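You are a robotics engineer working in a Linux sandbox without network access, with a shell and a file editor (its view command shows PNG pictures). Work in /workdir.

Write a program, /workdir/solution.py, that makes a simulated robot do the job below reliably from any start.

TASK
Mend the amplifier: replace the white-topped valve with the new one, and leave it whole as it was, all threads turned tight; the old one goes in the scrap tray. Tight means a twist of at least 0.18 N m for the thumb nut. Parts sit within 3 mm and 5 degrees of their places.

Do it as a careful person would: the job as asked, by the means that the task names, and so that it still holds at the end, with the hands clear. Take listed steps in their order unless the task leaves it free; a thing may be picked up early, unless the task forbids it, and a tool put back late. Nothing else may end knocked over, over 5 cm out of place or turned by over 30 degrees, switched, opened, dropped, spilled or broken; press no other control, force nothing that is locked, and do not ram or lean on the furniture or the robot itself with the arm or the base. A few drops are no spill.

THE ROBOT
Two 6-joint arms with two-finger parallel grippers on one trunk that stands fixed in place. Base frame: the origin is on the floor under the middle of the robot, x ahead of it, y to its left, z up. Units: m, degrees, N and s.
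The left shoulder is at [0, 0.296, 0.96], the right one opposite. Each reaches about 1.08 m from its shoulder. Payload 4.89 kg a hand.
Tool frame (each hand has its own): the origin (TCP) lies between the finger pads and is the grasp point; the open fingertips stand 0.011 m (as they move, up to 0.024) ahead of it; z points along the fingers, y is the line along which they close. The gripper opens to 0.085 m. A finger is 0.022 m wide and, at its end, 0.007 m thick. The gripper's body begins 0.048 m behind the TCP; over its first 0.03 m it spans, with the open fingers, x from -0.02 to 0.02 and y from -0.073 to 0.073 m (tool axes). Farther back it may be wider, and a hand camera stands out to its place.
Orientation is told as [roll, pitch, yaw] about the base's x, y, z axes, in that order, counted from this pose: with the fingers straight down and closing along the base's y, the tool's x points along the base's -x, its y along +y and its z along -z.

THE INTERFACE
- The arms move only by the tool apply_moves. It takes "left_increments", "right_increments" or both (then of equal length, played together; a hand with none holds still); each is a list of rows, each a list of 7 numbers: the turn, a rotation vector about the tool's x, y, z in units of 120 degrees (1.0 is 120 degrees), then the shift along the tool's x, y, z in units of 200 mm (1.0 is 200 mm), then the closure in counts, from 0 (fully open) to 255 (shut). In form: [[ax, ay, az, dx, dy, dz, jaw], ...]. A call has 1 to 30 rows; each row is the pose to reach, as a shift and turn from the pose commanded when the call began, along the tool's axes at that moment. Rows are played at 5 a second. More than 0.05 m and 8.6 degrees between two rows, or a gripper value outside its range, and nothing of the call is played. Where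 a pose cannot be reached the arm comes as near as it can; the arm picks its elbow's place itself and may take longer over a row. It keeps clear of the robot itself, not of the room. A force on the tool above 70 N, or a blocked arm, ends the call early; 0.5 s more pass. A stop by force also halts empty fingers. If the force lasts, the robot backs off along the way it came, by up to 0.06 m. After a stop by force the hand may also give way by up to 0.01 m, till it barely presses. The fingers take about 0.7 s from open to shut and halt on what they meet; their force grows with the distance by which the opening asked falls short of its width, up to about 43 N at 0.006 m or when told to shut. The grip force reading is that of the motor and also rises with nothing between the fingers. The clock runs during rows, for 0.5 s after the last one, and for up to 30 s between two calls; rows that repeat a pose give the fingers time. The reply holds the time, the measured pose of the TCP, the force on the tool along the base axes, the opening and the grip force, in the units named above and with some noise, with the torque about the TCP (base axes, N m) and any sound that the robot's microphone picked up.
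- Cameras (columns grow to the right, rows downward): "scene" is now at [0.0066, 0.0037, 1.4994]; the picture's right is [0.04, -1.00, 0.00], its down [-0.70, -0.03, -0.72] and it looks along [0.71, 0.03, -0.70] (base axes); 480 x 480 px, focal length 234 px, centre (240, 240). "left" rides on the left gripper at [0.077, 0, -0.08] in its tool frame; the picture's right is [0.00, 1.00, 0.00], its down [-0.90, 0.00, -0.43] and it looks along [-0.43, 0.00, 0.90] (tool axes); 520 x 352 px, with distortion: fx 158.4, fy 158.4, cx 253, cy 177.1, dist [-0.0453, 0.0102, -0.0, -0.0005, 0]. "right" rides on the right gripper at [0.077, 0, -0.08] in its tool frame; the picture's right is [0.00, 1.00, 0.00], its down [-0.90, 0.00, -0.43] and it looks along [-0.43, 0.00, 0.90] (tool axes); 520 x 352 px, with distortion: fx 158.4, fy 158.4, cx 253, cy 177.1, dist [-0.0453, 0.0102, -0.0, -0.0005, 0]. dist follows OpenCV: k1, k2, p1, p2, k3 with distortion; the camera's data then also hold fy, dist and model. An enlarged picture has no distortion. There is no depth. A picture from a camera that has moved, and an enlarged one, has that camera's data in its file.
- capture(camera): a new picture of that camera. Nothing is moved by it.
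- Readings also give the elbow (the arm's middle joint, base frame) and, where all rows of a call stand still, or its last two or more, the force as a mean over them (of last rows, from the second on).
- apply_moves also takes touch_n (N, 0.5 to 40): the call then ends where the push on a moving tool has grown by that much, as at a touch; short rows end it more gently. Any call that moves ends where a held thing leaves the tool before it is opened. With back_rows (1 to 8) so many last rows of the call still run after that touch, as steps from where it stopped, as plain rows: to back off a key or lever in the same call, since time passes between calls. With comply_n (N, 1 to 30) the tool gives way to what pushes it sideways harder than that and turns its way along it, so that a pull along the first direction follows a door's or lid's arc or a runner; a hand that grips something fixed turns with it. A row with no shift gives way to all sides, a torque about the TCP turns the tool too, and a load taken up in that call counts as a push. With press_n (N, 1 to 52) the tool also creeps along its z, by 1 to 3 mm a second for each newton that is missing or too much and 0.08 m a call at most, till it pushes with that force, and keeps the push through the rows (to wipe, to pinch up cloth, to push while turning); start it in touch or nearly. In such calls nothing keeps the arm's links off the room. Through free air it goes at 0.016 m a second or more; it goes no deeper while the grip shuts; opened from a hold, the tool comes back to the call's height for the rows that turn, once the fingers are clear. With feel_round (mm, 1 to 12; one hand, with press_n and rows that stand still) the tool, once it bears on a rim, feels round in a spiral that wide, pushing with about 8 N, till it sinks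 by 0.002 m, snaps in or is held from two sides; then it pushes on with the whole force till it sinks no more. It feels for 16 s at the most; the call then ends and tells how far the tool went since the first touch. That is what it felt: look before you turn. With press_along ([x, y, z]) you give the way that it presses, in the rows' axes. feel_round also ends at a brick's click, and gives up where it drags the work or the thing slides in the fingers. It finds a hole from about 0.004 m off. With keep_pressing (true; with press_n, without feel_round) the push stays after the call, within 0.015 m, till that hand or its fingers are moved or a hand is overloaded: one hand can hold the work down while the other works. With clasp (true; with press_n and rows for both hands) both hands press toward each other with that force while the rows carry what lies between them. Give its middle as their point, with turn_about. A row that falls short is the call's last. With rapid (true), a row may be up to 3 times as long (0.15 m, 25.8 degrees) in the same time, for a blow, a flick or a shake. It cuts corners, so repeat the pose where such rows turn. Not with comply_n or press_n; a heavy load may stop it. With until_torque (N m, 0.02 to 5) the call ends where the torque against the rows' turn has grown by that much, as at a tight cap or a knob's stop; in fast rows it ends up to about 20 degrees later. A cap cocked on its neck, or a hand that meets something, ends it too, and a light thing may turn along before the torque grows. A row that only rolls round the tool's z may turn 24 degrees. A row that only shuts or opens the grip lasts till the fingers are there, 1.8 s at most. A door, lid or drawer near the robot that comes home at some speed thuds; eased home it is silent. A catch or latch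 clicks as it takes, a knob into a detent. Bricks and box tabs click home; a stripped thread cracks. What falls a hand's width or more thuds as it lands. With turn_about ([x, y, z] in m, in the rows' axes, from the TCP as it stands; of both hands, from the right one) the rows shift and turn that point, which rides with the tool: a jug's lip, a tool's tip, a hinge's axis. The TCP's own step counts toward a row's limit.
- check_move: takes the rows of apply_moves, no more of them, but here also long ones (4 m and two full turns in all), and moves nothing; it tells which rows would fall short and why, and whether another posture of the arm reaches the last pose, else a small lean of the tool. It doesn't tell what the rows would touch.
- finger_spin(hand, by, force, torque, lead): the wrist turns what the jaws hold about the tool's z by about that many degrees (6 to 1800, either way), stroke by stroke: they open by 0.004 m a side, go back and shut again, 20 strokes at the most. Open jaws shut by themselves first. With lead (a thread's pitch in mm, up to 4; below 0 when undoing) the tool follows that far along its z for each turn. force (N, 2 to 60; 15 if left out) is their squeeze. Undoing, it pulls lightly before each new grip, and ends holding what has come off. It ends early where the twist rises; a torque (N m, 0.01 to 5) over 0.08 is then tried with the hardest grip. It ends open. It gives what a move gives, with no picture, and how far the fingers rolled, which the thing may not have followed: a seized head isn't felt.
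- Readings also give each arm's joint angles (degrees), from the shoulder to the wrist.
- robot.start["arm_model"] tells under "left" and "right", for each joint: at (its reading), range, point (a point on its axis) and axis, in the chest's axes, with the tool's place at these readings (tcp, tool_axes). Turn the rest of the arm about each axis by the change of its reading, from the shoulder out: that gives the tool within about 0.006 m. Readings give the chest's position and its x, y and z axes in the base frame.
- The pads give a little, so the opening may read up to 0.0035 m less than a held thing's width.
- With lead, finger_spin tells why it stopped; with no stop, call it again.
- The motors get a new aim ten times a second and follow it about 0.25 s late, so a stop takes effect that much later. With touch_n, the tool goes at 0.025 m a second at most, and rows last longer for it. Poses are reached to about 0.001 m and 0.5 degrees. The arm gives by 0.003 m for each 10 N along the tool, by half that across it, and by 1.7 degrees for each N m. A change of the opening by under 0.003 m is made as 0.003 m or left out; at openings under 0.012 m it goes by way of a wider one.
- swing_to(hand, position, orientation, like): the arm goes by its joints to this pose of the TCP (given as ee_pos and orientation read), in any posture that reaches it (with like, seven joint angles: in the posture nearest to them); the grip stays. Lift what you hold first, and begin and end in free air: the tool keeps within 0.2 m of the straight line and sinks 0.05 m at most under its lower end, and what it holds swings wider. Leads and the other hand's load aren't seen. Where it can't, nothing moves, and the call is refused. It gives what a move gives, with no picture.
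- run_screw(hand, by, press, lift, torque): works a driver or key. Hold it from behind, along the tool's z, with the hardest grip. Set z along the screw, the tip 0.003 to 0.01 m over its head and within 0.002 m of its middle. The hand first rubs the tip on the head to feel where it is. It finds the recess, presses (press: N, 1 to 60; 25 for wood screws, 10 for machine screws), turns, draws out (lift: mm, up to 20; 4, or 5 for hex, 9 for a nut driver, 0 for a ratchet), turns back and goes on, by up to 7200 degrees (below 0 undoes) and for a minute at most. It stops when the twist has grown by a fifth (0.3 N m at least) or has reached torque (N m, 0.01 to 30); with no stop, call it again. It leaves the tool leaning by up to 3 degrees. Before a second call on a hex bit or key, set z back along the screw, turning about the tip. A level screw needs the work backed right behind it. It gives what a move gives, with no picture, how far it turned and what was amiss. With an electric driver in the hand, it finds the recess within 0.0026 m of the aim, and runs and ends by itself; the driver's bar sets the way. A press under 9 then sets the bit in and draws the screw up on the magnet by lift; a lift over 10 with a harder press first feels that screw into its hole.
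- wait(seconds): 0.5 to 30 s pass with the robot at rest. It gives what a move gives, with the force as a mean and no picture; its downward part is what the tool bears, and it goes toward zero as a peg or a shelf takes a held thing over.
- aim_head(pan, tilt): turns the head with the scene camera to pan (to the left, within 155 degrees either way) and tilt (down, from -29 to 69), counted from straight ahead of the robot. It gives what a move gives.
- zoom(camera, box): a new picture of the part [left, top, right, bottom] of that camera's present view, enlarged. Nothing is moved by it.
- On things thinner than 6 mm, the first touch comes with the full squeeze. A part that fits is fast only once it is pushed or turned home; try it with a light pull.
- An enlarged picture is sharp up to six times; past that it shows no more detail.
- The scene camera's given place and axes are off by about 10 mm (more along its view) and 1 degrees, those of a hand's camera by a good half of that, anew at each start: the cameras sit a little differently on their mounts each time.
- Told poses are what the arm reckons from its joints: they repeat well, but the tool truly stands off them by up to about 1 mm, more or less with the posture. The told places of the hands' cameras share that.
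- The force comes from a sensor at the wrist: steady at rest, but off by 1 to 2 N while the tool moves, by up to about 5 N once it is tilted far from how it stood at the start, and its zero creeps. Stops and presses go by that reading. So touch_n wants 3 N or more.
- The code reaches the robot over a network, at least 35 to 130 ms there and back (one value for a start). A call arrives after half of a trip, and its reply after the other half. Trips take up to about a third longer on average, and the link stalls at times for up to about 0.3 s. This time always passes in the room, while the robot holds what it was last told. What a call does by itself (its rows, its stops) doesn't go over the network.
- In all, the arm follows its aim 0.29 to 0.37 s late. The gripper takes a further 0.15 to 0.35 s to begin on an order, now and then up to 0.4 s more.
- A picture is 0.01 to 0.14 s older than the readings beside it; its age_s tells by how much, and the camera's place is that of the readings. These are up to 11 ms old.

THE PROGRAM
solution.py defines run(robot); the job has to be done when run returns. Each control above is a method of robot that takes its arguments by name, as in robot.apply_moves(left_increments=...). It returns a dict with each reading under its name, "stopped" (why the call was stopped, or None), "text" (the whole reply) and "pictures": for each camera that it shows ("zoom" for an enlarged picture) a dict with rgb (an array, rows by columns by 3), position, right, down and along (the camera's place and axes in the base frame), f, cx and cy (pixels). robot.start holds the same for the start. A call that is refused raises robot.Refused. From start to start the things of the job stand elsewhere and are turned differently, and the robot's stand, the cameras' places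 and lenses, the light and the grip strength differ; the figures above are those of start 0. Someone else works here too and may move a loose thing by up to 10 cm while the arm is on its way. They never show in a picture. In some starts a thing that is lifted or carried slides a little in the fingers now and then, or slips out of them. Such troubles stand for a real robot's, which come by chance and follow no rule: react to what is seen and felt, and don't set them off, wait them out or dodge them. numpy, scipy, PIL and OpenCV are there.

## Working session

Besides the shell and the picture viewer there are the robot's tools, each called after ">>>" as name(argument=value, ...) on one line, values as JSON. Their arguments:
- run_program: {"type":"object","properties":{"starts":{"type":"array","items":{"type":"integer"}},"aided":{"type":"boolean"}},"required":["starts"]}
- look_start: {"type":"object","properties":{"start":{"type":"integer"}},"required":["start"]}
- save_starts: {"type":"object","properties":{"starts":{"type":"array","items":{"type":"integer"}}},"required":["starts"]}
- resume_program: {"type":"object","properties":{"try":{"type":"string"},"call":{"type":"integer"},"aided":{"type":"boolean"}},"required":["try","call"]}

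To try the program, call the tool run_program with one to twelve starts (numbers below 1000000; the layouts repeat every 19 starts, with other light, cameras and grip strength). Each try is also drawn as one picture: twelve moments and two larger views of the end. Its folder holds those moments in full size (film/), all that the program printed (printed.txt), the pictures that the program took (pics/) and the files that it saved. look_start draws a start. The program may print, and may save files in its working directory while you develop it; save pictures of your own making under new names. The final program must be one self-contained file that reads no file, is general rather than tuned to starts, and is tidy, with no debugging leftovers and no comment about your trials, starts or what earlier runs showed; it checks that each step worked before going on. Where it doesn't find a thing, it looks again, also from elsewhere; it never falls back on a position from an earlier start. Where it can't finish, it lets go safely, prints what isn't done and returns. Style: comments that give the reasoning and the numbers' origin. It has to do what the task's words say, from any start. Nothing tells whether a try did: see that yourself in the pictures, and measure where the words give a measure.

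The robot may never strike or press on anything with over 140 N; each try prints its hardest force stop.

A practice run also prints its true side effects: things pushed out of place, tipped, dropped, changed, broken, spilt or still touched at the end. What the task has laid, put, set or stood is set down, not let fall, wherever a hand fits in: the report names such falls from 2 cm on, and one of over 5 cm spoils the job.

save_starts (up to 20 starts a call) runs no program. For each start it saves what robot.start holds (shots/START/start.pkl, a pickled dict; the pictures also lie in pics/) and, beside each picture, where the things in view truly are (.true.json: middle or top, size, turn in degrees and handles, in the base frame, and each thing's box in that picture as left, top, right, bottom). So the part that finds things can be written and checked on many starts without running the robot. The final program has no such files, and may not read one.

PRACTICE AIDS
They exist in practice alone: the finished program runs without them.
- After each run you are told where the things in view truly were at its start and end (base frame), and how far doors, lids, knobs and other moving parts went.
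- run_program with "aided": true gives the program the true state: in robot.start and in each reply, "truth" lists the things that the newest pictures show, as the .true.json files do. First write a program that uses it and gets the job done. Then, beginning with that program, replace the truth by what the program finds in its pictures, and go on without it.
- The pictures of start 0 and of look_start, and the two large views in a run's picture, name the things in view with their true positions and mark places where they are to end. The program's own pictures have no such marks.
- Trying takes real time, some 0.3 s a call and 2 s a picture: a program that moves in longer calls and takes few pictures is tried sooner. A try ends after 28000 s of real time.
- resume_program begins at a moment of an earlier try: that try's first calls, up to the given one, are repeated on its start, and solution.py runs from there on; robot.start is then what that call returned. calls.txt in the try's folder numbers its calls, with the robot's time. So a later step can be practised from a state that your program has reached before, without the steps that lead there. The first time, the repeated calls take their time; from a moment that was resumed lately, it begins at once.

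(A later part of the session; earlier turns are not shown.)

```bash
cd /workdir && sed -n 1,400p src/f_job.py
```

```text
# ---------------------------------------------------------------- the job

Place = namedtuple("Place", "shape pose")
Mark = namedtuple("Mark", "pose amplifier")     # a pose on the amplifier, and where that stood then

BENCH_GUESS = 0.85          # a workbench's usual height; the true one is felt on the cage's top
TRAVEL = 0.21               # TCP over the bench: the fingertips pass 30 mm over the nut
REST = {"left": (0.40, 0.38, 1.22), "right": (0.40, -0.50, 1.22)}    # out of each other's way
SURE = 0.4                  # match score: true poses reach 0.5 to 0.9, chance ones about 0.3
FITS = 0.55                 # share of edges that fit: true poses reach 0.7 to 0.9, chance ones 0.45

NUT_GRIP = fingertip(NUT_WIDTH) + 0.002     # TCP over the nut's foot: 2 mm under the fingertips
NUT_OPEN = 0.038            # 6 mm of play on either side
CAGE_GRIP = CAGE_HEIGHT - 0.008             # the pads then cover the whole band under the cage's top
CAGE_CARRY = POST_TOP + 0.015 + CAGE_GRIP   # its rim passes 15 mm over the post
VALVE_GRIP = 0.064          # the pinch over the pins' tips: on the straight part of the glass
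VALVE_LEAN = 35             # the camera then sees the valve's pins and key dot
VALVE_SKEW = 15             # the hand is turned this far away from the post
PINCH = 0.010               # the pads' middle lies this far ahead of the TCP

ALL_ROUND = np.array(sorted(range(-165, 181, 15), key=abs))
SIDEWAYS = np.array([90, -90, 70, -70, 110, -110, 45, -45, 135, -135, 20, -20, 160, -160])    # along the bench first

STROKE, PITCH = 310, 0.001  # the wrist rolls 175 degrees each way; the post is threaded M6 x 1
TIGHT = 0.30                # N m: well over the 0.18 asked, given 0.03 of noise in the reading


def hull(gap):
    """Points on the outside of the fingers, links, body and camera, in the tool frame."""
    tip, half = fingertip(gap), gap / 2
    levels = np.array([(0.011, half, tip), (0.011, half + 0.008, tip), (0.011, half + 0.014, tip - 0.02),
                       (0.014, half + 0.02, tip - 0.036), (0.02, half + 0.032, tip - 0.048),
                       (0.02, 0.07, -0.07), (0.038, 0.04, -0.09), (0.045, 0.045, -0.16)])
    levels = np.vstack([np.linspace(a, b, 3, endpoint=False) for a, b in zip(levels, levels[1:])])
    points = [(i * x, j * y, z) for x, y, z in levels for i in (-1, 0, 1) for j in (-1, 1)]
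    points += [(i * x, j * y, z) for x, y, z in levels if z < tip - 0.04 for i in (-1, 1) for j in (-0.5, 0, 0.5)]
    return np.array(points + [(x, y, z) for x in (0.06, 0.10) for y in (-0.025, 0, 0.025) for z in (-0.065, -0.11)])


def knurl_rise(tilt):
    """How high the middle of the nut's knurl lies over a table, at a tilt in degrees."""
    sine, cosine = np.sin(np.radians(tilt)), np.cos(np.radians(tilt))
    return max((NUT_WIDTH * sine + KNURL_HEIGHT * abs(cosine)) / 2, KNURL_MIDDLE[2] * cosine + 0.007 * sine)


class Job:
    def __init__(self, robot):
        self.rig, self.bench = Rig(robot), BENCH_GUESS
        self.places = {}                    # everything that stands about, by name
        self.valves, self.caged = [-1, 1], True
        self.top_hand, self.valve_hand = self.rig.right, self.rig.left

    def steps(self):
        return [("find the amplifier, the new valve and the tray", self.survey),
                ("take off the thumb nut", self.take_off_nut),
                ("take off the cage", self.take_off_cage),
                ("put the white-topped valve in the tray", self.scrap_old_valve),
                ("fit the new valve", self.fit_new_valve),
                ("put the cage back", self.put_cage_back),
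                ("put the nut back and tighten it", self.put_nut_back)]

    # ---- where things are

    def on_amplifier(self, x=0.0, y=0.0, z=0.0):
        return self.places["amplifier"].pose @ Frame(np.eye(3), (x, y, z))

    def update_amplifier(self, nut=False):
        self.places["amplifier"] = Place(amplifier_shape(self.valves, self.caged, nut), self.on_amplifier())

    def mark(self, pose):
        return Mark(pose, self.on_amplifier())

    def recall(self, mark):
        """Where a part was taken from.  Going back to the very pose that the same hand measured
        cancels the arm's and the camera's errors, so it is kept unless the amplifier has moved."""
        now = self.on_amplifier()
        if span(now.p, mark.amplifier.p) < 0.005 and abs(wrap(now.yaw - mark.amplifier.yaw)) < 2:
            return mark.pose
        return now @ mark.amplifier.inverse @ mark.pose

    def others(self, name):
        return [place for other, place in self.places.items() if other != name]

    def see(self, arm, name, radius=0.008, swing=3, screens=()):
        """Look for a thing where it was last seen, and note where it is.  False if it is not there."""
        shape, pose = self.places[name]
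        view = arm.look(pose(shape.middle), 0.85 * shape.radius + radius + 0.015, [*self.others(name), *screens])
        match = locate(view, shape, pose, radius, swing)
        if match.score > SURE:
            self.places[name] = Place(shape, match.pose)
        return match.score > SURE

    def overlook(self, arm, point, yaw):
        """Hold the camera 0.3 m over a point, by the first of several ways that the arm can."""
        for back, lean in ((0.03, 0), (0.10, 15), (0.17, 30)):
            for way in (yaw, bearing(point - arm.pivots[0])):
                tool = hand_at(np.r_[point[:2], self.bench + 0.25] - back * heading(way), way, lean)
                if arm.reaches(tool):
                    return self.travel(arm, tool)
        raise Trouble(f"the {arm.side} camera cannot be brought over {np.round(point, 2)}")

    def look_round(self, arm, point, radius, name):
        """Up to two near views of a point, from sides as far apart as the arm allows."""
        views, yaws = [], []
        for yaw in bearing(point - arm.pivots[0]) + np.array([40, -40, 0, 80, -80]):
            tool = hand_at(np.r_[point[:2], self.bench + TRAVEL], yaw)
            if len(views) < 2 and arm.reaches(tool):
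                self.travel(arm, tool)
                view = arm.look(point, radius, self.others(name))
                views += [view] if view.shows(point[None])[0] else []
        return views

    def find_again(self, arm, name):
        """For a thing that is not where it was: look round that place, then over the whole bench."""
        shape, pose = self.places[name]
        self.overlook(arm, pose.p, self.on_amplifier().yaw)
        if self.see(arm, name, 0.13, 40):
            return
        self.rest(arm)
        self.rig.face(pose.p)
        match = locate(self.rig.look(pose.p, 0.45), shape, pose, 0.4, 180)
        self.places[name] = Place(shape, match.pose)
        self.overlook(arm, match.pose.p, self.on_amplifier().yaw)
        if not self.see(arm, name, 0.04, 180):
            raise Trouble(f"the {name} is not to be seen")

    def watch(self, arm, name, **options):
        """True if the thing still is where it was; otherwise it is found again."""
        if self.see(arm, name, **options):
            return True
        if name == "nut":
            self.find_nut(arm)
        else:
            self.find_again(arm, name)
        return False

    def in_hand(self, arm, shape, expected, view):
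        """Where the held thing sits in the fingers, as a pose in the tool frame.
        It may have slid down by up to 15 mm or swung about the pads."""
        tool = arm.tool
        pivot = tool @ Frame(np.eye(3), (0, 0, PINCH))
        guesses = [(pivot @ Frame(turn((0, np.radians(swing), 0)), (0, 0, -PINCH)) @ expected).moved(-UP * slide)
                   for swing in (0, -6, 6) for slide in np.arange(-0.002, 0.016, 0.002)]
        matches = search(view, shape, guesses, 0.003, 0.001)
        if not matches:
            return None
        # One view tells little about distance, so of two like matches the nearer to the expected wins.
        best = max(matches, key=lambda match: match.score - 15 * np.linalg.norm(match.pose.p - tool(expected.p)))
        pose = fit([view], shape, best.pose, (0.003, 2)).pose
        return tool.inverse @ pose if judge(view, shape, pose) > SURE else None

    # ---- moving about

    def travel(self, arm, *targets):
        """Straight up, across, and down to the first target."""
        over = self.bench + TRAVEL
        way = [at_height(tool, over) for tool in (arm.tool, targets[0]) if tool.p[2] < over - 0.005]
        arm.go(*way, *targets)

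    def rest(self, arm):
        self.travel(arm, hand_at(np.array(REST[arm.side]), 0))

    def room_for(self, tool, gap, name=None):
        """How far the hand would stay from everything but the named thing."""
        points = tool(hull(gap))
        return min(shape.distance(pose.inverse(points)) for shape, pose in self.others(name))

    def can_grasp(self, arm, name, grasp, gap, hover=0.06, room=0.008):
        above = drawn_back(grasp, hover)
        return self.room_for(grasp, gap, name) >= room and arm.reaches(at_height(above, self.bench + TRAVEL), above, grasp)

    def best_grasp(self, arm, name, grasps, gap, hover):
        """The first grasp that is in reach and leaves 8 mm of room, or else the roomiest."""
        for grasp in sorted(grasps, key=lambda grasp: -min(self.room_for(grasp, gap, name), 0.008)):
            if self.can_grasp(arm, name, grasp, gap, hover, room=0):
                return grasp
        raise Trouble(f"the {arm.side} hand does not reach the {name}")

    def pick(self, arm, name, grasps_of, width, gap, hover=0.06):
        """Take hold of a thing.  It is looked at from above and again from between the open
        fingers, since it may have been moved meanwhile.  Returns its pose in the tool frame."""
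        for _ in range(6):
            aim = self.best_grasp(arm, name, grasps_of(self.places[name].pose), gap, hover)
            planned = aim.inverse @ self.places[name].pose

            def grasp():
                return self.places[name].pose @ planned.inverse

            arm.open(gap)
            self.approach(arm, drawn_back(aim, hover))
            if not self.watch(arm, name, radius=0.015, swing=6) or span(aim.p, grasp().p) > 0.008:
                continue
            aim = grasp()
            arm.go(drawn_back(aim, hover - 0.01))
            if not arm.go(aim, step=0.005, touch_n=5) and self.see(arm, name) and span(aim.p, grasp().p) < 0.004:
                arm.settle(grasp())
                if arm.close_on(width):     # the closing fingers centre it between them
                    return planned.moved((arm.tool.inverse @ grasp()).p * (1, 0, 1))
                arm.open(gap)
            arm.go(drawn_back(arm.tool, hover), step=0.015)
        raise Trouble(f"the {name} could not be gripped")

    def approach(self, arm, tool):
        if span(arm.tool.p, tool.p) < 0.03 and np.linalg.norm(turn_of(arm.tool.R.T @ tool.R)) < 0.3:
            arm.go(tool, step=0.02)
        else:
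            self.travel(arm, tool)

    def carry(self, arm, tool, height, via=()):
        """In one steady move and no higher than needed, so that what slips out does not fall far.
        Corners are given twice, so that the arm, which lags, does not cut them."""
        first, last = (at_height(end, max(self.bench + height, arm.tool.p[2])) for end in (arm.tool, tool))
        between = [Frame(first.R if span(point, first.p) < span(point, last.p) else last.R, np.r_[point[:2], first.p[2]]) for point in via]
        arm.go(first, first, *between, last, last, tool, step=0.025)

    def set_down(self, arm, held, gap):
        """Lower the held thing until the bench bears it, let go, and draw back.  Returns where it stands."""
        if not arm.feel_down(0.025):
            raise Trouble("nothing bears what is being set down")
        pose = arm.tool @ held
        arm.open(gap)
        arm.go(drawn_back(arm.tool, 0.06), step=0.015)
        return Frame.standing(np.r_[pose.p[:2], self.bench], pose.yaw)

    # ---- looking the job over

    def survey(self):
        """The head camera gives rough places; a hand camera then measures the amplifier."""
        amplifier = amplifier_shape(cage=True, nut=True)
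        for way in (self.rig.readings["head pan, tilt"][0], 0, 50, -50):
            guess = Frame.standing(0.65 * heading(way) + self.bench * UP, way)
            if self.places:
                self.rig.face(guess.p)
            rough = locate(self.rig.look(guess.p, 0.7), amplifier, guess, 0.5, 90).pose
            match = locate(self.rig.look(rough(amplifier.middle), 0.2), amplifier, rough, 0.03, 10)
            self.places["amplifier"] = Place(amplifier, match.pose)
            for arm in (self.rig.left, self.rig.right):
                self.rest(arm)
            if match.score > SURE:
                break
        else:
            raise Trouble("the amplifier is not to be seen")

        post = self.on_amplifier(z=CAGE_CARRY + 0.01)
        if not self.top_hand.reaches(hand_at(post.p, post.yaw)):
            self.top_hand = self.rig.left
        self.ensure_calibrated(self.top_hand, [(0, 0, 0.27, 0), (-70, 0, 0.25, 0), (90, 0, 0.24, 0), (0, 0.12, 0.22, 35)])
        fit([self.rig.look(post.p, 0.25)], amplifier, self.on_amplifier(), (0, 0), [match.pose], calibrate=True)
        for name, shape, swing in (("tray", tray_shape(), 90), ("new valve", spare_shape(), 44)):
            self.places[name] = self.spot(name, shape, swing)
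        self.choose_spots()

    def spot(self, name, shape, swing):
        """Find a thing near the amplifier with the head camera: in one wide picture
        first, then with the head turned to either side."""
        amplifier = self.on_amplifier()
        for side, radius in ((0, 0.55), (0.3, 0.3), (-0.3, 0.3)):
            guess = self.on_amplifier(y=side)
            if side:
                self.rig.face(guess.p)
            rough = locate(self.rig.look(guess.p, radius), shape, guess, radius, swing).pose
            view = self.rig.look(rough(shape.middle), shape.radius + 0.05)
            match = locate(view, shape, Frame.standing(rough.p, amplifier.yaw), 0.015, swing)
            if match.score > SURE:
                return Place(shape, match.pose)
        raise Trouble(f"the {name} is not to be seen")

    def calibrate(self, arm, stations):
        """Find how the camera really sits on the hand, from several views of the amplifier.
        A station is: yaw from the amplifier's, distance back from the post, height, lean."""
        shape, views, starts = self.places["amplifier"].shape, [], []

        def at_depth(view, depth):          # the camera is off most along its view, which shows as a wrong scale
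            arm.mount[2] = depth
            return locate(view, shape, self.on_amplifier(), 0.05, 12), depth

        for yaw, back, height, lean in stations:
            pose = self.on_amplifier()
            tool = hand_at(pose.p + height * UP - back * heading(pose.yaw + yaw), pose.yaw + yaw, lean)
            if not arm.reaches(tool):
                continue
            self.travel(arm, tool)
            view = arm.look(pose((0.015, 0, 0.08)), 0.12)
            if views:
                match = locate(view, shape, pose, 0.018, 4)
            else:
                tries = [at_depth(view, depth) for depth in np.linspace(-0.024, 0.024, 7)]
                match, arm.mount[2] = max(tries, key=lambda entry: entry[0].score - 2 * abs(entry[1]))
            if match.score > SURE:
                views, starts = views + [view], starts + [match.pose]
                self.places["amplifier"] = Place(shape, match.pose)
        if len(views) >= 2:
            pose = Frame.standing(np.r_[starts[0].p[:2], self.bench], starts[0].yaw)
            pose = fit(views, shape, pose, ((0.02, 0.02, 0.002), (0, 0, 10)), starts, calibrate=True).pose
            if min(judge(view, shape, pose) for view in views) > SURE:
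                self.places["amplifier"], self.bench, arm.calibrated = Place(shape, pose), pose.p[2], True
        return arm.calibrated

    def ensure_calibrated(self, arm, stations):
        for _ in range(3):
            if arm.calibrated or self.calibrate(arm, stations):
                return
            arm.mount[:] = 0
            self.find_again(arm, "amplifier")
        raise Trouble(f"the {arm.side} camera does not see the amplifier")

    def bare_wood(self, arm, points):
        """Which points of the bench show plain wood, from over the amplifier's one end or the other."""
        amplifier, bare = self.on_amplifier(), np.zeros(points.shape[:2], bool)
        near = (np.abs(amplifier.inverse(points)[..., :2]) < (0.08, 0.22)).all(-1)
        arm.open(0.042)                     # nearly shut, the fingers hide little
        for side in (1, -1):
            with suppress(Trouble):
                self.overlook(arm, amplifier.p + (0.07, 0.15 * side, 0), 0)
            view = arm.look(amplifier.p, 1.0, self.places.values())
            colours, shown = sample(view.smooth, view.project(points)), view.shows(points.reshape(-1, 3)).reshape(near.shape)
            tone = tones(colours)
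            if (shown & near).any():
                wood = np.median(tone[shown & near], axis=0)
                warm = tone[..., 1:].sum(-1) > 0.72 * wood[1:].sum()    # the grey floor has under half of wood's warmth
                plain = ((tone - wood) / (-0.9, 0.35, 0.45) < 1).all(-1)    # not dark, red or yellow
                bare |= shown & plain & (warm | (colours[..., 0] > 240))    # glare bleaches it
        return cv2.medianBlur(bare.astype(np.uint8), 5)

    def choose_spots(self):
        """Choose where the cage and the nut will wait: on bare wood, well away from its edges,
        near the amplifier, within reach, and not where the valves will be carried."""
        arm, amplifier, cell = self.top_hand, self.on_amplifier(), 0.005
        ticks = np.arange(-100, 101) * cell
        local = np.stack(np.meshgrid(ticks, ticks, [0.0], indexing="ij"), -1)[:, :, 0]
        margin = cv2.distanceTransform(self.bare_wood(arm, amplifier(local)), cv2.DIST_L2, 5) * cell
        for x, y, _ in (amplifier.inverse(self.places[name].pose.p) for name in ("tray", "new valve")):
            for t in np.linspace(0.3, 1, 8):
                margin = np.minimum(margin, np.hypot(local[..., 0] - t * x, local[..., 1] - t * y) - 0.07)

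        def best(room, yaws, grasps_of, gap):
            """room(yaw) maps the distance to the nearest obstacle; more than 6 cm is of no use."""
            options = [(np.hypot(*local[i, j, :2]) + abs(yaw) / 2000 - 8 * min(free[i, j], 0.06), i, j, yaw)
                       for yaw in yaws for free in [room(yaw)] for i, j in 4 * np.argwhere(free[::4, ::4] > 0.02)]
            for _, i, j, yaw in sorted(options)[:400]:
                pose = amplifier @ Frame.standing(local[i, j], yaw)
                grasp = grasps_of(pose)[0]
                if self.room_for(grasp, gap) > 0.04 and arm.reaches(at_height(grasp, self.bench + TRAVEL), grasp):
                    return pose
            raise Trouble("there is no free place on the bench")

        def room_for_cage(yaw):
            shifts = [np.round(along * heading(yaw + 90)[:2] / cell).astype(int) for along in (-0.06, 0, 0.06)]
            return np.min([np.roll(margin, shift, (0, 1)) for shift in shifts], 0) - CAGE_WIDTH / 2

        self.cage_spot = best(room_for_cage, range(-90, 91, 15), self.cage_grasps, 0.08)
        from_cage = np.abs(self.cage_spot.inverse(amplifier(local))[..., :2]) - (CAGE_WIDTH / 2, CAGE_LENGTH / 2)
        from_cage = np.linalg.norm(np.maximum(from_cage, 0), axis=-1)
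        self.nut_spot = best(lambda yaw: np.minimum(margin, from_cage) - NUT_WIDTH / 2, [0], self.nut_grasps, NUT_OPEN)

    # ---- the thumb nut

    def nut_grasps(self, pose):
        """Across its rim, with the fingertips 1.5 mm over what it lies on.  A nut that is not
        upright is best taken with a lean, from the side where the hand can turn it upright."""
        if 12 < pose.tilt < 168:
            tips, leans = bearing(pose.R[:, 2]), (0, 15, 30, -15, -30) if pose.tilt < 60 else (30, 15, 0, -15, -30)
            ways = [(yaw, lean) for yaw in (tips + 180, tips) for lean in leans]
        else:
            ways = [(yaw, 30) for yaw in SIDEWAYS if pose.tilt > 90]
            ways += [(self.on_amplifier().yaw + yaw, lean) for lean in (0, 15, -15, 30, -30) for yaw in ALL_ROUND]
        rise, grasps = knurl_rise(pose.tilt), []
        for yaw, lean in ways:
            # A leaning pad's corner, 11 mm off its middle, is lowest.  It is brought up to 6 mm
            # nearer to a flat nut's middle, or else the pads' ends would squeeze the nut out.
            sine, cosine = np.sin(np.radians(lean)), np.cos(np.radians(lean))
            aside = 0.012 * sine * abs(pose.R[2, 2])
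            depth = (rise - 0.0015 - (0.011 - abs(aside)) * abs(sine)) / cosine
            tool = hand_at(pose(KNURL_MIDDLE), yaw, lean, fingertip(NUT_WIDTH) - depth)
            grasps.append(tool.moved(-aside * tool.R[:, 0]))
        return grasps

    def stand_round_nut(self, arm, post):
        """Stand the open fingers round the nut on the post, at a height felt on the cage's top."""
        arm.open(0.042)
        tool = hand_at(post.p + (fingertip(0.042) + 0.008) * UP, post.yaw)
        arm.go(tool, step=0.005, touch_n=5)
        arm.settle(tool)
        if not arm.feel_down(0.016):
            raise Trouble("the cage's top is not where it was seen")
        top = arm.tool.p[2] - fingertip(arm.gap)
        if abs(top - post.p[2]) > 0.004:
            raise Trouble("the fingers do not get round the nut")
        arm.go(at_height(tool, top + NUT_GRIP))
        return top

    def stroke_start(self, arm, centre, wrist):
        """Wind the open hand back, and bring it onto the post's axis again."""
        arm.open(NUT_WIDTH + 0.011)
        arm.wind(wrist)
        arm.settle(hand_at(centre, orientation_of(arm.tool)[2]))

    def is_threaded(self, arm):
```

```bash
cd /workdir && sed -n 400,750p src/f_job.py; echo ------; cat dev.py; echo -----; cat inj.py; echo ----; cat exb.py; echo ----; cat show.py
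```

```text
    def is_threaded(self, arm):
        """Pull lightly: a nut on its thread holds the hand, a free one comes along."""
        before = arm.tool
        held = arm.lift(0.010, step=0.002, touch_n=4)
        return held and arm.tool.p[2] - before.p[2] < 0.005

    def take_off_nut(self):
        arm = self.top_hand
        for _ in range(4):
            post = self.on_amplifier(z=CHASSIS_TOP + CAGE_HEIGHT)
            self.travel(arm, hand_at(post.p + 0.06 * UP, post.yaw))
            view = arm.look(post.p, 0.05)
            match = locate(view, nut_shape(GREY), post, 0.008, 0)
            if match.score > SURE:
                break
            self.find_again(arm, "amplifier")
        else:
            raise Trouble("the nut is not to be seen on the cage")
        top = self.stand_round_nut(arm, match.pose)
        self.bench = top - CHASSIS_TOP - CAGE_HEIGHT
        centre = np.r_[match.pose.p[:2], top + NUT_GRIP]

        try:
            for _ in range(14):             # about 7 turns, 9 strokes, bring it off
                self.stroke_start(arm, centre, STROKE / 2)
                if not arm.close_on(NUT_WIDTH):
                    raise Trouble("the nut is not between the fingers")
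                arm.roll(-STROKE, -PITCH * STROKE / 360)
                self.nut_home = self.mark(Frame.standing(centre - NUT_GRIP * UP, orientation_of(arm.tool)[2]))
                if not self.is_threaded(arm):
                    break
            else:
                raise Trouble("the nut does not come off")
            self.update_amplifier()
            self.park_nut(arm, Frame(TOOL_DOWN, (0, 0, NUT_GRIP - 0.005)))
        except Slipped:
            self.update_amplifier()
            self.find_nut(arm)
            self.put_nut_aside(arm)

    def nut_is_cornered(self, arm):
        """True if the cage leaves the fingers no room round a nut that fell beside it."""
        pose = self.places["nut"].pose
        return self.caged and not any(self.can_grasp(arm, "nut", grasp, NUT_OPEN, room=0.003) for grasp in self.nut_grasps(pose))

    def put_nut_aside(self, arm):
        """Bring a fallen nut to its spot, unless it lies well where it is or has to wait for the cage to go."""
        for _ in range(5):
            pose = self.places["nut"].pose
            clear = cage_shape().distance(self.cage_spot.inverse(pose.p[None])) > 0.04
            if pose.tilt < 12 and pose.p[2] < self.bench + 0.01 and clear and self.room_for(hand_at(pose.p, 0), 0, "nut") > 0.01:
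                return
            if self.nut_is_cornered(arm) and pose.p[2] < self.bench + CHASSIS_TOP + 0.03:
                return
            try:
                self.park_nut(arm, self.pick(arm, "nut", self.nut_grasps, NUT_WIDTH, NUT_OPEN))
            except Slipped:
                self.find_nut(arm)
        raise Trouble("the nut cannot be laid aside")

    def park_nut(self, arm, held):
        """Lay the held nut on its spot, collar down.  Near the bench the hand can lean only from
        -60 to 30 degrees, so a nut that is upside down is first stood on its rim."""
        upright = np.degrees(np.arctan2(-held.R[0, 2], -held.R[2, 2]))      # the lean that would set it upright
        leans = [lean for lean in wrap(upright + np.array([90, -90, 180])) if -67 < lean < 37]
        flat = -85 < upright < 55 or not leans                              # from 25 degrees it drops flat by itself
        lean, knurl = np.clip(upright if flat else leans[0], -60, 30), held(KNURL_MIDDLE)
        yaws = self.on_amplifier().yaw + ALL_ROUND if abs(lean) < 10 else SIDEWAYS
        tools = [hand_at(self.nut_spot.p + 0.024 * UP, yaw, lean) for yaw in yaws]
        tools = [tool.moved(-tool.R @ knurl) for tool in tools]
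        if not flat:                        # it has to be taken up again from the right side
            tools = [tool for tool in tools if self.can_grasp(arm, "nut", self.nut_grasps(tool @ held)[0], NUT_OPEN)] or tools
        self.carry_nut(arm, self.best_grasp(arm, "nut", tools, NUT_OPEN, 0.06))
        self.places["nut"] = Place(nut_shape(WOOD), self.set_down(arm, held, NUT_OPEN))
        if abs(upright) > 10:
            self.find_nut(arm)

    def carry_nut(self, arm, tool):
        """To and from the post it goes along the cage and over the chassis' end, not over the
        narrow gap before the transformers, from which no fingers could get it back."""
        ends = [self.on_amplifier().inverse(p) for p in (arm.tool.p, tool.p)]
        inner, outer = sorted(ends, key=lambda p: np.hypot(*p[:2]))
        via = [self.on_amplifier(0, np.copysign(0.135, outer[1])).p] * int(abs(inner[1]) < 0.12 < abs(outer[1]))
        self.carry(arm, tool, POST_TOP + 0.008 + fingertip(NUT_WIDTH) if span(*ends) > 0.05 else 0.07, via)

    def find_nut(self, arm):
        """It lies on the bench, the chassis or the cage: at a point just over one of these that
        shows as brass from all sides, most likely near the hand.  A closer look tells how it lies."""
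        near, yaw, views = arm.tool.p, self.on_amplifier().yaw, []
        arm.open(0.042)
        for shift in ((0, 0, 0), (0.08, 0.12, 0), (0.08, -0.12, 0)):
            with suppress(Trouble):
                self.overlook(arm, near + shift, yaw)
                views.append(arm.look(near, 1.0, self.others("nut")))
        ticks = np.arange(-0.5, 0.5, 0.004)
        levels = self.bench + np.array([0, CHASSIS_TOP] + [CHASSIS_TOP + CAGE_HEIGHT] * self.caged)
        points = np.stack(np.meshgrid(near[0] + ticks, near[1] + ticks, levels + 0.01), -1)
        votes = sum((view.votes_for_brass(points.reshape(-1, 3)) for view in views), np.zeros(points.size // 3))
        votes = votes.reshape(points.shape[:3])
        votes = cv2.GaussianBlur(votes, (0, 0), 2) - cv2.GaussianBlur(np.maximum(votes, 0), (0, 0), 8)    # small patches
        votes = np.where(votes > 0.2, votes - 4 * np.linalg.norm((points - near)[..., :2], axis=-1), -np.inf)
        shape = nut_shape().plain()
        for _ in range(6):
            if np.isinf(votes.max()):
                break
            best = points[np.unravel_index(votes.argmax(), votes.shape)]
            votes[np.linalg.norm(points - best, axis=-1) < 0.03] = -np.inf
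            guesses = [Frame.standing(best + (knurl_rise(tilt) - 0.01) * UP, way) @ tipped(tilt, KNURL_MIDDLE)
                       for tilt in (0, 25, 50, 70, 90, 110, 130, 155, 180) for way in range(0, 360, 20 if tilt % 180 else 360)]
            views = self.look_round(arm, best, 0.045, "nut")
            found = resolve(views, shape, guesses, 0.02, [view.only_brass() for view in views], [Frame(TOOL_DOWN, 2 * KNURL_MIDDLE)])
            if found.quality > FITS:
                self.places["nut"] = Place(shape, found.pose)
                return
        raise Trouble("the nut is not to be seen")

    def put_nut_back(self):
        arm = self.top_hand
        for _ in range(10):
            if self.nut_is_cornered(arm):
                self.take_off_cage()
                self.put_cage_back()
            try:
                held = self.pick(arm, "nut", self.nut_grasps, NUT_WIDTH, NUT_OPEN)
                if held.R[2, 2] > -0.98:    # not upright and square in the fingers: lay it so and take it anew
                    self.park_nut(arm, held)
                    continue
                del self.places["nut"]
                self.start_nut(arm, held)
                return self.run_nut_down(arm)
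            except Slipped:
                self.find_nut(arm)
        raise Trouble("the nut keeps slipping out")

    def start_nut(self, arm, held):
        """Bring the nut to the post, with the wrist wound back, and turn it until the thread takes."""
        post = at_height(self.recall(self.nut_home), self.bench + POST_TOP)
        over = hand_at(post.p + (NUT_GRIP + 0.008) * UP, post.yaw)
        self.carry_nut(arm, over)
        for _ in range(4):
            held = self.in_hand(arm, nut_shape().plain(), held, arm.look(arm.tool(held.p), 0.03)) or held
            tool = hand_at(post.p, orientation_of(arm.tool)[2])
            tool = tool.moved(0.003 * UP - tool.R @ held.p)
            arm.go(tool, step=0.005)
            arm.settle(tool)
            arm.feel_down(0.014)
            for _ in range(2):              # about the nut's own axis, which allows only short rows
                arm.roll(STROKE / 2, step=8, press_n=4, until_torque=0.2, turn_about=[*held.p[:2].tolist(), 0])
            if self.is_threaded(arm):
                return
            arm.feel_down(0.014)
            if arm.tool(held.p)[2] < post.p[2] - 0.0025:    # safe on the post's plain tip: grip it further round
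                self.stroke_start(arm, arm.tool.p, 0)
                arm.close_on(NUT_WIDTH)
            arm.lift(0.012)
            arm.wind(-STROKE / 2)
        raise Trouble("the nut does not take the thread")

    def run_nut_down(self, arm):
        centre = self.recall(self.nut_home).p + (NUT_GRIP + 0.0005) * UP
        for _ in range(14):
            self.stroke_start(arm, centre, -STROKE / 2)
            if not arm.close_on(NUT_WIDTH):
                raise Trouble("the nut is not between the fingers")
            if arm.roll(STROKE, PITCH * STROKE / 360, until_torque=0.2):
                self.stroke_start(arm, centre, -60)
                reply = self.rig.call("finger_spin", hand=arm.side, by=240, torque=TIGHT, lead=PITCH / MM)
                arm.jaw = (0.0853 - arm.gap) / 0.000336
                if reply["stopped"]:
                    break
        arm.open(0.046)
        arm.lift(0.05)
        self.update_amplifier(nut=True)
        self.see(arm, "amplifier")
        self.rest(arm)

    # ---- the cage

    def cage_grasps(self, pose):
        """Across its middle, first the way round that winds the wrist less."""
        unwound = bearing(pose.p - self.top_hand.pivots[0])
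        yaws = sorted((pose.yaw + 90, pose.yaw - 90), key=lambda yaw: abs(wrap(yaw - unwound)))
        return [hand_at(pose.p + CAGE_GRIP * UP, yaw) for yaw in yaws]

    def take_off_cage(self):
        arm = self.top_hand
        held = self.pick(arm, "amplifier", lambda pose: self.cage_grasps(pose.moved(CHASSIS_TOP * UP)), CAGE_WIDTH, 0.08, 0.07)
        held = held @ Frame(np.eye(3), CHASSIS_TOP * UP)
        self.cage_home, self.caged = self.mark(self.on_amplifier(z=CHASSIS_TOP)), False
        self.update_amplifier()
        try:
            self.carry(arm, self.cage_spot.moved(0.015 * UP) @ held.inverse, CAGE_CARRY)
            self.places["cage"] = Place(cage_shape(WOOD), self.set_down(arm, held, 0.08))
        except Slipped:
            self.find_fallen_cage(arm)
        self.put_nut_aside(arm)
        self.rest(arm)

    def find_fallen_cage(self, arm):
        raise Trouble("cage fell")

    def put_cage_back(self):
        arm = self.top_hand
        for _ in range(5):
            try:
                if self.seat_cage(arm):
                    return
            except Slipped:
                self.find_fallen_cage(arm)
        raise Trouble("the cage does not go onto its pins")

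    def seat_cage(self, arm):
        self.overlook(arm, self.on_amplifier().p, self.on_amplifier().yaw)
        self.watch(arm, "amplifier")
        held = self.pick(arm, "cage", self.cage_grasps, CAGE_WIDTH, 0.08, hover=0.07)
        del self.places["cage"]
        home = self.recall(self.cage_home)

        def hold_at(height, **options):
            nonlocal held
            held = self.in_hand(arm, cage_shape().plain(), held, arm.look(arm.tool.p, 0.08)) or held
            tool = home.moved(height * UP) @ held.inverse
            if not arm.go(tool, step=0.005, touch_n=5):
                arm.settle(tool)

        clear = POST_TOP - CHASSIS_TOP + 0.015
        self.carry(arm, home.moved(clear * UP) @ held.inverse, CAGE_CARRY)
        hold_at(clear - 0.005)
        for _ in range(3):
            hold_at(0.02)
            arm.feel_down(0.03)
            arm.press_down(8)
            if (arm.tool @ held).p[2] - home.p[2] < 0.003:
                break
        else:
            raise Trouble("the cage does not go onto its pins")
        arm.open(0.08)
        arm.lift(0.07, step=0.015)
        self.caged = True
        self.update_amplifier()
        return self.see(arm, "amplifier")

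    # ---- the valves

    def valve_grasps(self, pose, foot=0.0):
        return [hand_at(pose((0, 0, foot + VALVE_GRIP)), pose.yaw - self.side * VALVE_SKEW, VALVE_LEAN, PINCH)]

    def seat(self, lift=0.0):
        """The pose of a valve that is home in the old one's socket."""
        return self.on_amplifier(0, self.side * SOCKET_Y, CHASSIS_TOP - PIN_LENGTH + lift)

    def scrap_old_valve(self):
        arm = self.valve_hand
        stations = [(-15, 0.10, 0.22, 20), (-60, 0.10, 0.22, 35), (20, 0.10, 0.22, 35), (-15, 0.09, 0.17, 35)]
        if not arm.calibrated:
            self.ensure_calibrated(arm, stations)
        else:
            self.overlook(arm, self.on_amplifier().p, self.on_amplifier().yaw)
            self.watch(arm, "amplifier")
        view = arm.look(self.on_amplifier(z=0.1).p, 0.08)
        caps = {side: view.colours(self.on_amplifier(0, side * SOCKET_Y, 0.122)(valve_cap_points())) for side in (-1, 1)}
        self.side = max(caps, key=lambda side: np.median(caps[side]))
        self.valves.remove(self.side)
        self.update_amplifier()
        self.places["old valve"] = Place(valve_shape(WHITE), self.seat())
        self.see(arm, "amplifier")
        held = self.pick(arm, "old valve", self.valve_grasps, GLASS_WIDTH, 0.044)
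        del self.places["old valve"]
        arm.lift(0.034, step=0.003)
        self.lay_in_tray(arm, held)

    def lay_in_tray(self, arm, held):
        """Turn the valve level and lay it down lengthwise, so that it does not fall over."""
        def laying(skew):
            tray = self.places["tray"].pose
            point = tray.p + (VALVE_GRIP - VALVE_HEIGHT / 2) * heading(tray.yaw + skew) + (TRAY_FLOOR + 0.016) * UP
            return hand_at(point, tray.yaw + skew, VALVE_LEAN - 87, PINCH)

        for _ in range(4):
            for skew in (180, 0, 170, 190, 10, -10, 160, 200, 20, -20):
                aim = laying(skew)
                between = hand_at(np.r_[(arm.tool.p + aim.p)[:2] / 2, self.bench + 0.22], orientation_of(arm.tool)[2])
                way = [at_height(arm.tool, self.bench + 0.2), between, at_height(aim, self.bench + 0.17), aim.moved(0.04 * UP)]
                if arm.reaches(*way, aim.moved(-0.02 * UP)):
                    break
            else:
                raise Trouble("the tray is out of reach")
            arm.go(*way, step=0.025)
            if not self.see(arm, "tray", 0.015, 5, [(valve_shape(), arm.tool @ held)]):
                self.rest(arm)
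                self.places["tray"] = self.spot("tray", tray_shape(), 90)
            elif span(aim.p, laying(skew).p) < 0.010:
                break
        else:
            raise Trouble("the tray is not to be seen")
        arm.feel_down(0.05)
        arm.open(0.044)
        arm.lift(0.1, step=0.02)
        self.see(arm, "tray")

    def fit_new_valve(self):
        arm, shape, foot = self.valve_hand, valve_shape(), HOLDER_TOP - PIN_LENGTH
        held = self.pick(arm, "new valve", lambda pose: self.valve_grasps(pose, foot), GLASS_WIDTH, 0.05)
        held = held @ Frame(np.eye(3), foot * UP)
        self.places["holder"] = Place(holder_shape(), self.places.pop("new valve").pose)
        arm.lift(0.025, step=0.005)
        way = [self.on_amplifier(-0.01, 0.17 * self.side, CHASSIS_TOP + 0.022), self.seat(PIN_LENGTH + 0.022)]
        arm.go(at_height(arm.tool, (way[0] @ held.inverse).p[2]), *(pose @ held.inverse for pose in way), step=0.02)
        for attempt in range(4):
            for lift in (PIN_LENGTH + 0.008, PIN_LENGTH + 0.003):
                held = self.in_hand(arm, shape, held, arm.look((arm.tool @ held)((0, 0, 0.02)), 0.04)) or held
                self.see(arm, "amplifier", screens=[(shape, arm.tool @ held)])
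                tool = self.seat(lift) @ held.inverse
                arm.go(tool, step=0.005)
                arm.settle(tool)
            arm.feel_down(0.02)
            arm.press_down(24, rows=14)
            held = self.in_hand(arm, shape, held, arm.look(self.seat(0.02).p, 0.04)) or held
            if (arm.tool @ held).p[2] - self.seat().p[2] < 0.002:
                break
            arm.go(self.seat(PIN_LENGTH + 0.012) @ held.inverse, step=0.003)
        else:
            raise Trouble("the new valve does not go into the socket")
        arm.open(0.044)
        arm.go(drawn_back(arm.tool, 0.07), step=0.015)
        self.valves.append(self.side)
        self.update_amplifier()
        self.see(arm, "amplifier")
        self.rest(arm)


def valve_cap_points():
    return np.array([(x, y, 0) for x in (-0.007, 0, 0.007) for y in (-0.007, 0, 0.007)])


def run(robot):
    job = Job(robot)
    steps = job.steps()
    for k, (_, step) in enumerate(steps):
        try:
            step()
        except (Trouble, Slipped) as trouble:
            print(f"Stopped, because {trouble}. Not done: {'; '.join(name for name, _ in steps[k:])}.")
            return
    print("The amplifier is mended.")
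------
# ======== development wrapper
import pickle as _pk, traceback as _tb, time as _time
_LOG=[]; _T={}; _last={}
def _fmt(a,n=1): return '['+' '.join(f'{x:.{n}f}' for x in np.ravel(a))+']'
def _stack(): return '/'.join(f.name for f in _tb.extract_stack()[:-2] if f.name in vars(Job) and f.name not in('steps',))
def _note(*a):
    _LOG.append(dict(kind='note',text=' '.join(map(str,a)),t=_last.get('time_s')))
class _Proxy:
    def __init__(s,robot): s._r=robot; s.start=dict(robot.start); s.Refused=robot.Refused; s._take(robot.start)
    def _inject(s,k):
        # test aid: open the fingers once on the way, to practise the recoveries
        h='left' if 'left_increments' in k else 'right'; rows=k[h+'_increments']
        if '_plan' not in vars(s):
            rng=np.random.default_rng(int(s.start['pictures']['scene']['rgb'].sum())+SEED); s._plan=[[INJECT[rng.integers(len(INJECT))],rng.uniform(0.05,0.95)]] if INJECT else []
        for p in s._plan:
            if all(w in _stack() for w in p[0].split()) and len(rows)>=8 and _last[h+'_gripper_force']>10 and 'touch_n' not in k and 'press_n' not in k:
                s._plan.remove(p); n=int(p[1]*len(rows)); rows=[list(x) for x in rows[:n+4]]; j=rows[0][6]
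                rows+=[list(rows[-1]) for _ in range(n+9-len(rows))]
                for x in rows[n:n+4]: x[6]=max(j-55,0)
                print('INJECT',p[0],n,'of',len(k[h+'_increments'])); return dict(k,**{h+'_increments':rows[:30]})
        return k
    def _take(s,r):
        for t in r.get('truth',[]): _T[t['name']]=t
        if 'left_ee_pos' in r: _last.update({k:v for k,v in r.items() if k not in('pictures','truth','text','arm_model')})
    def __getattr__(s,name):
        def f(**k):
            if name=='apply_moves': k=s._inject(k)
            r=getattr(s._r,name)(**k); s._take(r); _N[0]+=1
            if name in('zoom','capture'):
                pic=dict(list(r['pictures'].values())[0]); pic['rgb']=cv2.imencode('.jpg',pic['rgb'],[cv2.IMWRITE_JPEG_QUALITY,97,cv2.IMWRITE_JPEG_SAMPLING_FACTOR,cv2.IMWRITE_JPEG_SAMPLING_FACTOR_444])[1]
                _LOG.append(dict(kind='pic',tag=_stack(),cam=k['camera'],pic=pic,read=dict(_last),truth=dict(_T),t=_last.get('time_s')))
            else:
                h='left' if ('left_increments' in k or k.get('hand')=='left') else 'right'
                extra=[l[:160] for l in r['text'].split('\n') if not l.startswith(('time_s','left','right','chest','head'))]
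                rows=k.get(h+'_increments')
                _LOG.append(dict(kind='move',name=name,tag=_stack(),hand=h,opts={a:b for a,b in k.items() if 'incr' not in a},rows=rows and (len(rows),rows[-1]),read=dict(_last),extra=extra,stopped=r['stopped'],t=_last.get('time_s')))
                if any(('heard' in l and l not in('heard: pop','heard: snap')) or 'left the tool' in l or 'blocked' in l or '70 N' in l for l in extra): print(_last['time_s'],_stack()[-50:],[l[:75] for l in extra])
            return r
        return f
def _wrapfit():
    global locate, fit, resolve
    _res=resolve
    def res(views,shape,guesses,radius,*a):
        m=_res(views,shape,guesses,radius,*a)
        if views: rec('locate',views[-1],shape,m.pose,m.quality,guess=(guesses[0].R,guesses[0].p),radius='res',swing=0)
        return m
    resolve=res
    _loc,_fit,_inh=locate,fit,Job.in_hand
    def rec(kind,view,shape,pose,score,**k):
        _LOG.append(dict(kind=kind,tag=_stack(),f=view.f,c=view.centre,mount=view.mount.copy(),R=pose.R,p=pose.p,score=score,shape=dict(vars(shape)),screens=[(dict(vars(a)),b.R,b.p) for a,b in view.screens[1:]],t=_last.get('time_s'),**k))
    def loc(view,shape,guess,radius,swing,*a,**k):
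        m=_loc(view,shape,guess,radius,swing,*a,**k); rec('locate',view,shape,m.pose,m.score,guess=(guess.R,guess.p),radius=radius,swing=swing); return m
    def inh(self,arm,shape,expected,view,*a,**k):
        r=_inh(self,arm,shape,expected,view,*a,**k); pose=arm.tool@(r or expected)
        rec('inhand',view,shape,pose,judge(view,shape,pose),ok=r is not None,guess=((arm.tool@expected).R,(arm.tool@expected).p)); return r
    locate=loc; Job.in_hand=inh
_N=[0]; _STATES={}; _JOB=[]
import io as _io
def _save(why):
    class P(_pk.Pickler):
        def persistent_id(s,o):
            if isinstance(o,_Proxy): return 'robot'
            if isinstance(o,type) and globals().get(o.__name__) is o: return o.__name__
    if _JOB:
        b=_io.BytesIO(); job=_JOB[0]; r=job.rig.readings; job.rig.readings={k:v for k,v in r.items() if k!='pictures'}
        P(b).dump(job); job.rig.readings=r; _STATES[_N[0]]=b.getvalue(); _note('STATE',_N[0],why)
def _load(robot,path,n):
    class U(_pk.Unpickler):
        def persistent_load(s,k): return robot if k=='robot' else globals()[k]
    job=U(_io.BytesIO(_pk.load(open(path+'/state.pkl','rb'))[n])).load(); _N[0]=n; _JOB[:]=[job]
    _last.update({k:v for k,v in job.rig.readings.items() if k not in('pictures','truth','text','arm_model')}); return job
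def _hook():
    init=Job.__init__
    def new(self,robot): init(self,robot); _JOB[:]=[self]
    Job.__init__=new
    def saving(name):
        f=getattr(Job,name)
        def g(self,*a,**k): _save(name); return f(self,*a,**k)
        setattr(Job,name,g)
    for name in('take_off_cage','scrap_old_valve','fit_new_valve','put_cage_back','put_nut_back','find_nut','find_cage','find_valve'):
        if hasattr(Job,name): saving(name)
_run=run
def run(robot):
    _wrapfit(); _hook()
    try: _run(_Proxy(robot))
    except Exception as e: print('CRASH',repr(e),[f'{f.name}:{f.lineno}' for f in _tb.extract_tb(e.__traceback__)][-5:])
    finally: _pk.dump(_LOG,open('log.pkl','wb')); _pk.dump(_STATES,open('state.pkl','wb'))
    print('time',_last.get('time_s'))
-----
INJECT=[];SEED=0
----
def _run(robot):
    now=robot.start; robot.start=_pk.load(open('/workdir/shots/3/start.pkl','rb'))
    job=Job(robot); job.rig.readings=now; arm=job.rig.right; arm.mount[:]=[-0.0003,-0.0032,0.014,0.002,-0.002,-0.002]
    arm.open(0.042); job.travel(arm,hand_at(np.array([0.58,-0.348,1.06]),0)); arm.look(np.array([0.567,-0.348,0.88]),0.12)
    t=_T['valve cage']; print(t); c=np.array(t['centre'])
    for yaw in(60,-60,150): job.travel(arm,hand_at(np.r_[c[:2],1.06],yaw)); arm.look(c,0.11)
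----
exec(open('/workdir/off.py').read())
import glob
def rundir(r):
    return sorted(glob.glob(f'/workdir/runs/*{r}'))[-1] if not r.startswith('/') else r
def loadlog(r):
    L=pickle.load(open(rundir(r)+'/log.pkl','rb')); pic=None
    for i,e in enumerate(L):
        e['i']=i
        if e['kind']=='pic': e['pic']['rgb']=cv2.imdecode(e['pic']['rgb'],1); pic=e
        if e['kind'] in('locate','inhand'): e['src']=pic
    return L
def shp(d):
    s=Shape(1); s.__dict__.update(d); return s
def viewfor(e):
    v=view_of(e['src'],e['mount']); v.screens+=[(shp(a),Frame(R,p)) for a,R,p in e['screens']]; return v
def fmt(a,n=1): return '['+' '.join(f'{x:.{n}f}' for x in np.ravel(a))+']'
def nearest(e):
    pose=Frame(e['R'],e['p']); best=None
    for n,t in e['src']['truth'].items():
        if not any(w in n for w in('amplifier','valve','nut','scrap')) or n in('valve holder','scrap tray'): continue
        t.setdefault('tilt',0)
        if n=='guitar amplifier': c=np.array(t['centre'])-0.021*heading(t['yaw']+90); c[2]=.85
        elif 'centre' in t: c=np.array(t['centre']); c[2]=t['foot_top_z'][0] if t['tilt']<10 else c[2]
        else: c=np.array([*t['top'][:2],.85])
        d=np.linalg.norm(c-pose.p)
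        if best is None or d<best[0]: best=(d,n,(pose.p-c)*1000,wrap(pose.yaw-t['yaw']-90),t.get('tilt'))
    return f'{best[1][:8]} err{fmt(best[2])} {best[3]:.1f} tt{best[4]}' if best else ''
def line(e):
    if e['kind']=='move':
        r=e['read'];h=e['hand']; o={k:v for k,v in e['opts'].items() if k not in('press_along','turn_about')}
        return f"{e['i']} {e['t']} {e['tag'].split('/',1)[-1][-38:]} {h[0]} n{e['rows'][0] if e['rows'] else e['name']} {fmt(np.array(r[h+'_ee_pos'])*1000)} {fmt(r[h+'_orientation'])} F{fmt(r[h+'_ft_force'])} Tz{r[h+'_ft_torque'][2]} g{r[h+'_finger_gap']*1000:.1f}/{r[h+'_gripper_force']:.0f} {o or ''} {'STOP' if e['stopped'] else ''} {[x for x in e['extra'] if 'heard' in x or 'left the' in x] or ''}"
    if e['kind'] in('locate','inhand'):
        pose=Frame(e['R'],e['p']); g=Frame(*e['guess'])
        return f"{e['i']} {e['t']} {e['tag'][-48:]} {e['kind'][:3].upper()} {e['src']['cam'][0]} r{e.get('radius','')} s={e['score']:.2f} d{fmt((pose.p-g.p)*1000)} {wrap(pose.yaw-g.yaw):.1f} tilt{pose.tilt:.1f} {nearest(e)}"
    if e['kind']=='note': return f"{e['i']} {e['t']} NOTE {e['text']}"
def draw(E,out='v/a.png',cols=4,spots=False):
    ims=[overlay(viewfor(e),shp(e['shape']),Frame(e['R'],e['p']),spots=spots) if e['kind']!='pic' else e['pic']['rgb'] for e in E]
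    ims=[cv2.resize(i,(352,352),interpolation=cv2.INTER_AREA) if i.shape[0]==480 else i for i in ims]
    sheet(ims,'/workdir/'+out,cols,[f"{e['i']} {e['tag'][-30:]} {e.get('score',0):.2f}" for e in E],0.9 if cols>3 else 1)
if __name__=='__main__':
    L=loadlog(sys.argv[1]); mode=sys.argv[2]
    if mode=='pics': draw([L[int(i)] for i in sys.argv[3:]],cols=4 if len(sys.argv)>12 else 3)
    else:
        a,b=(int(sys.argv[3]),int(sys.argv[4])) if len(sys.argv)>3 else (0,10**6)
        for e in L[a:b]:
            if e['kind']!='pic' and (mode=='all' or (mode=='see')==(e['kind']!='move')): print(line(e))
```

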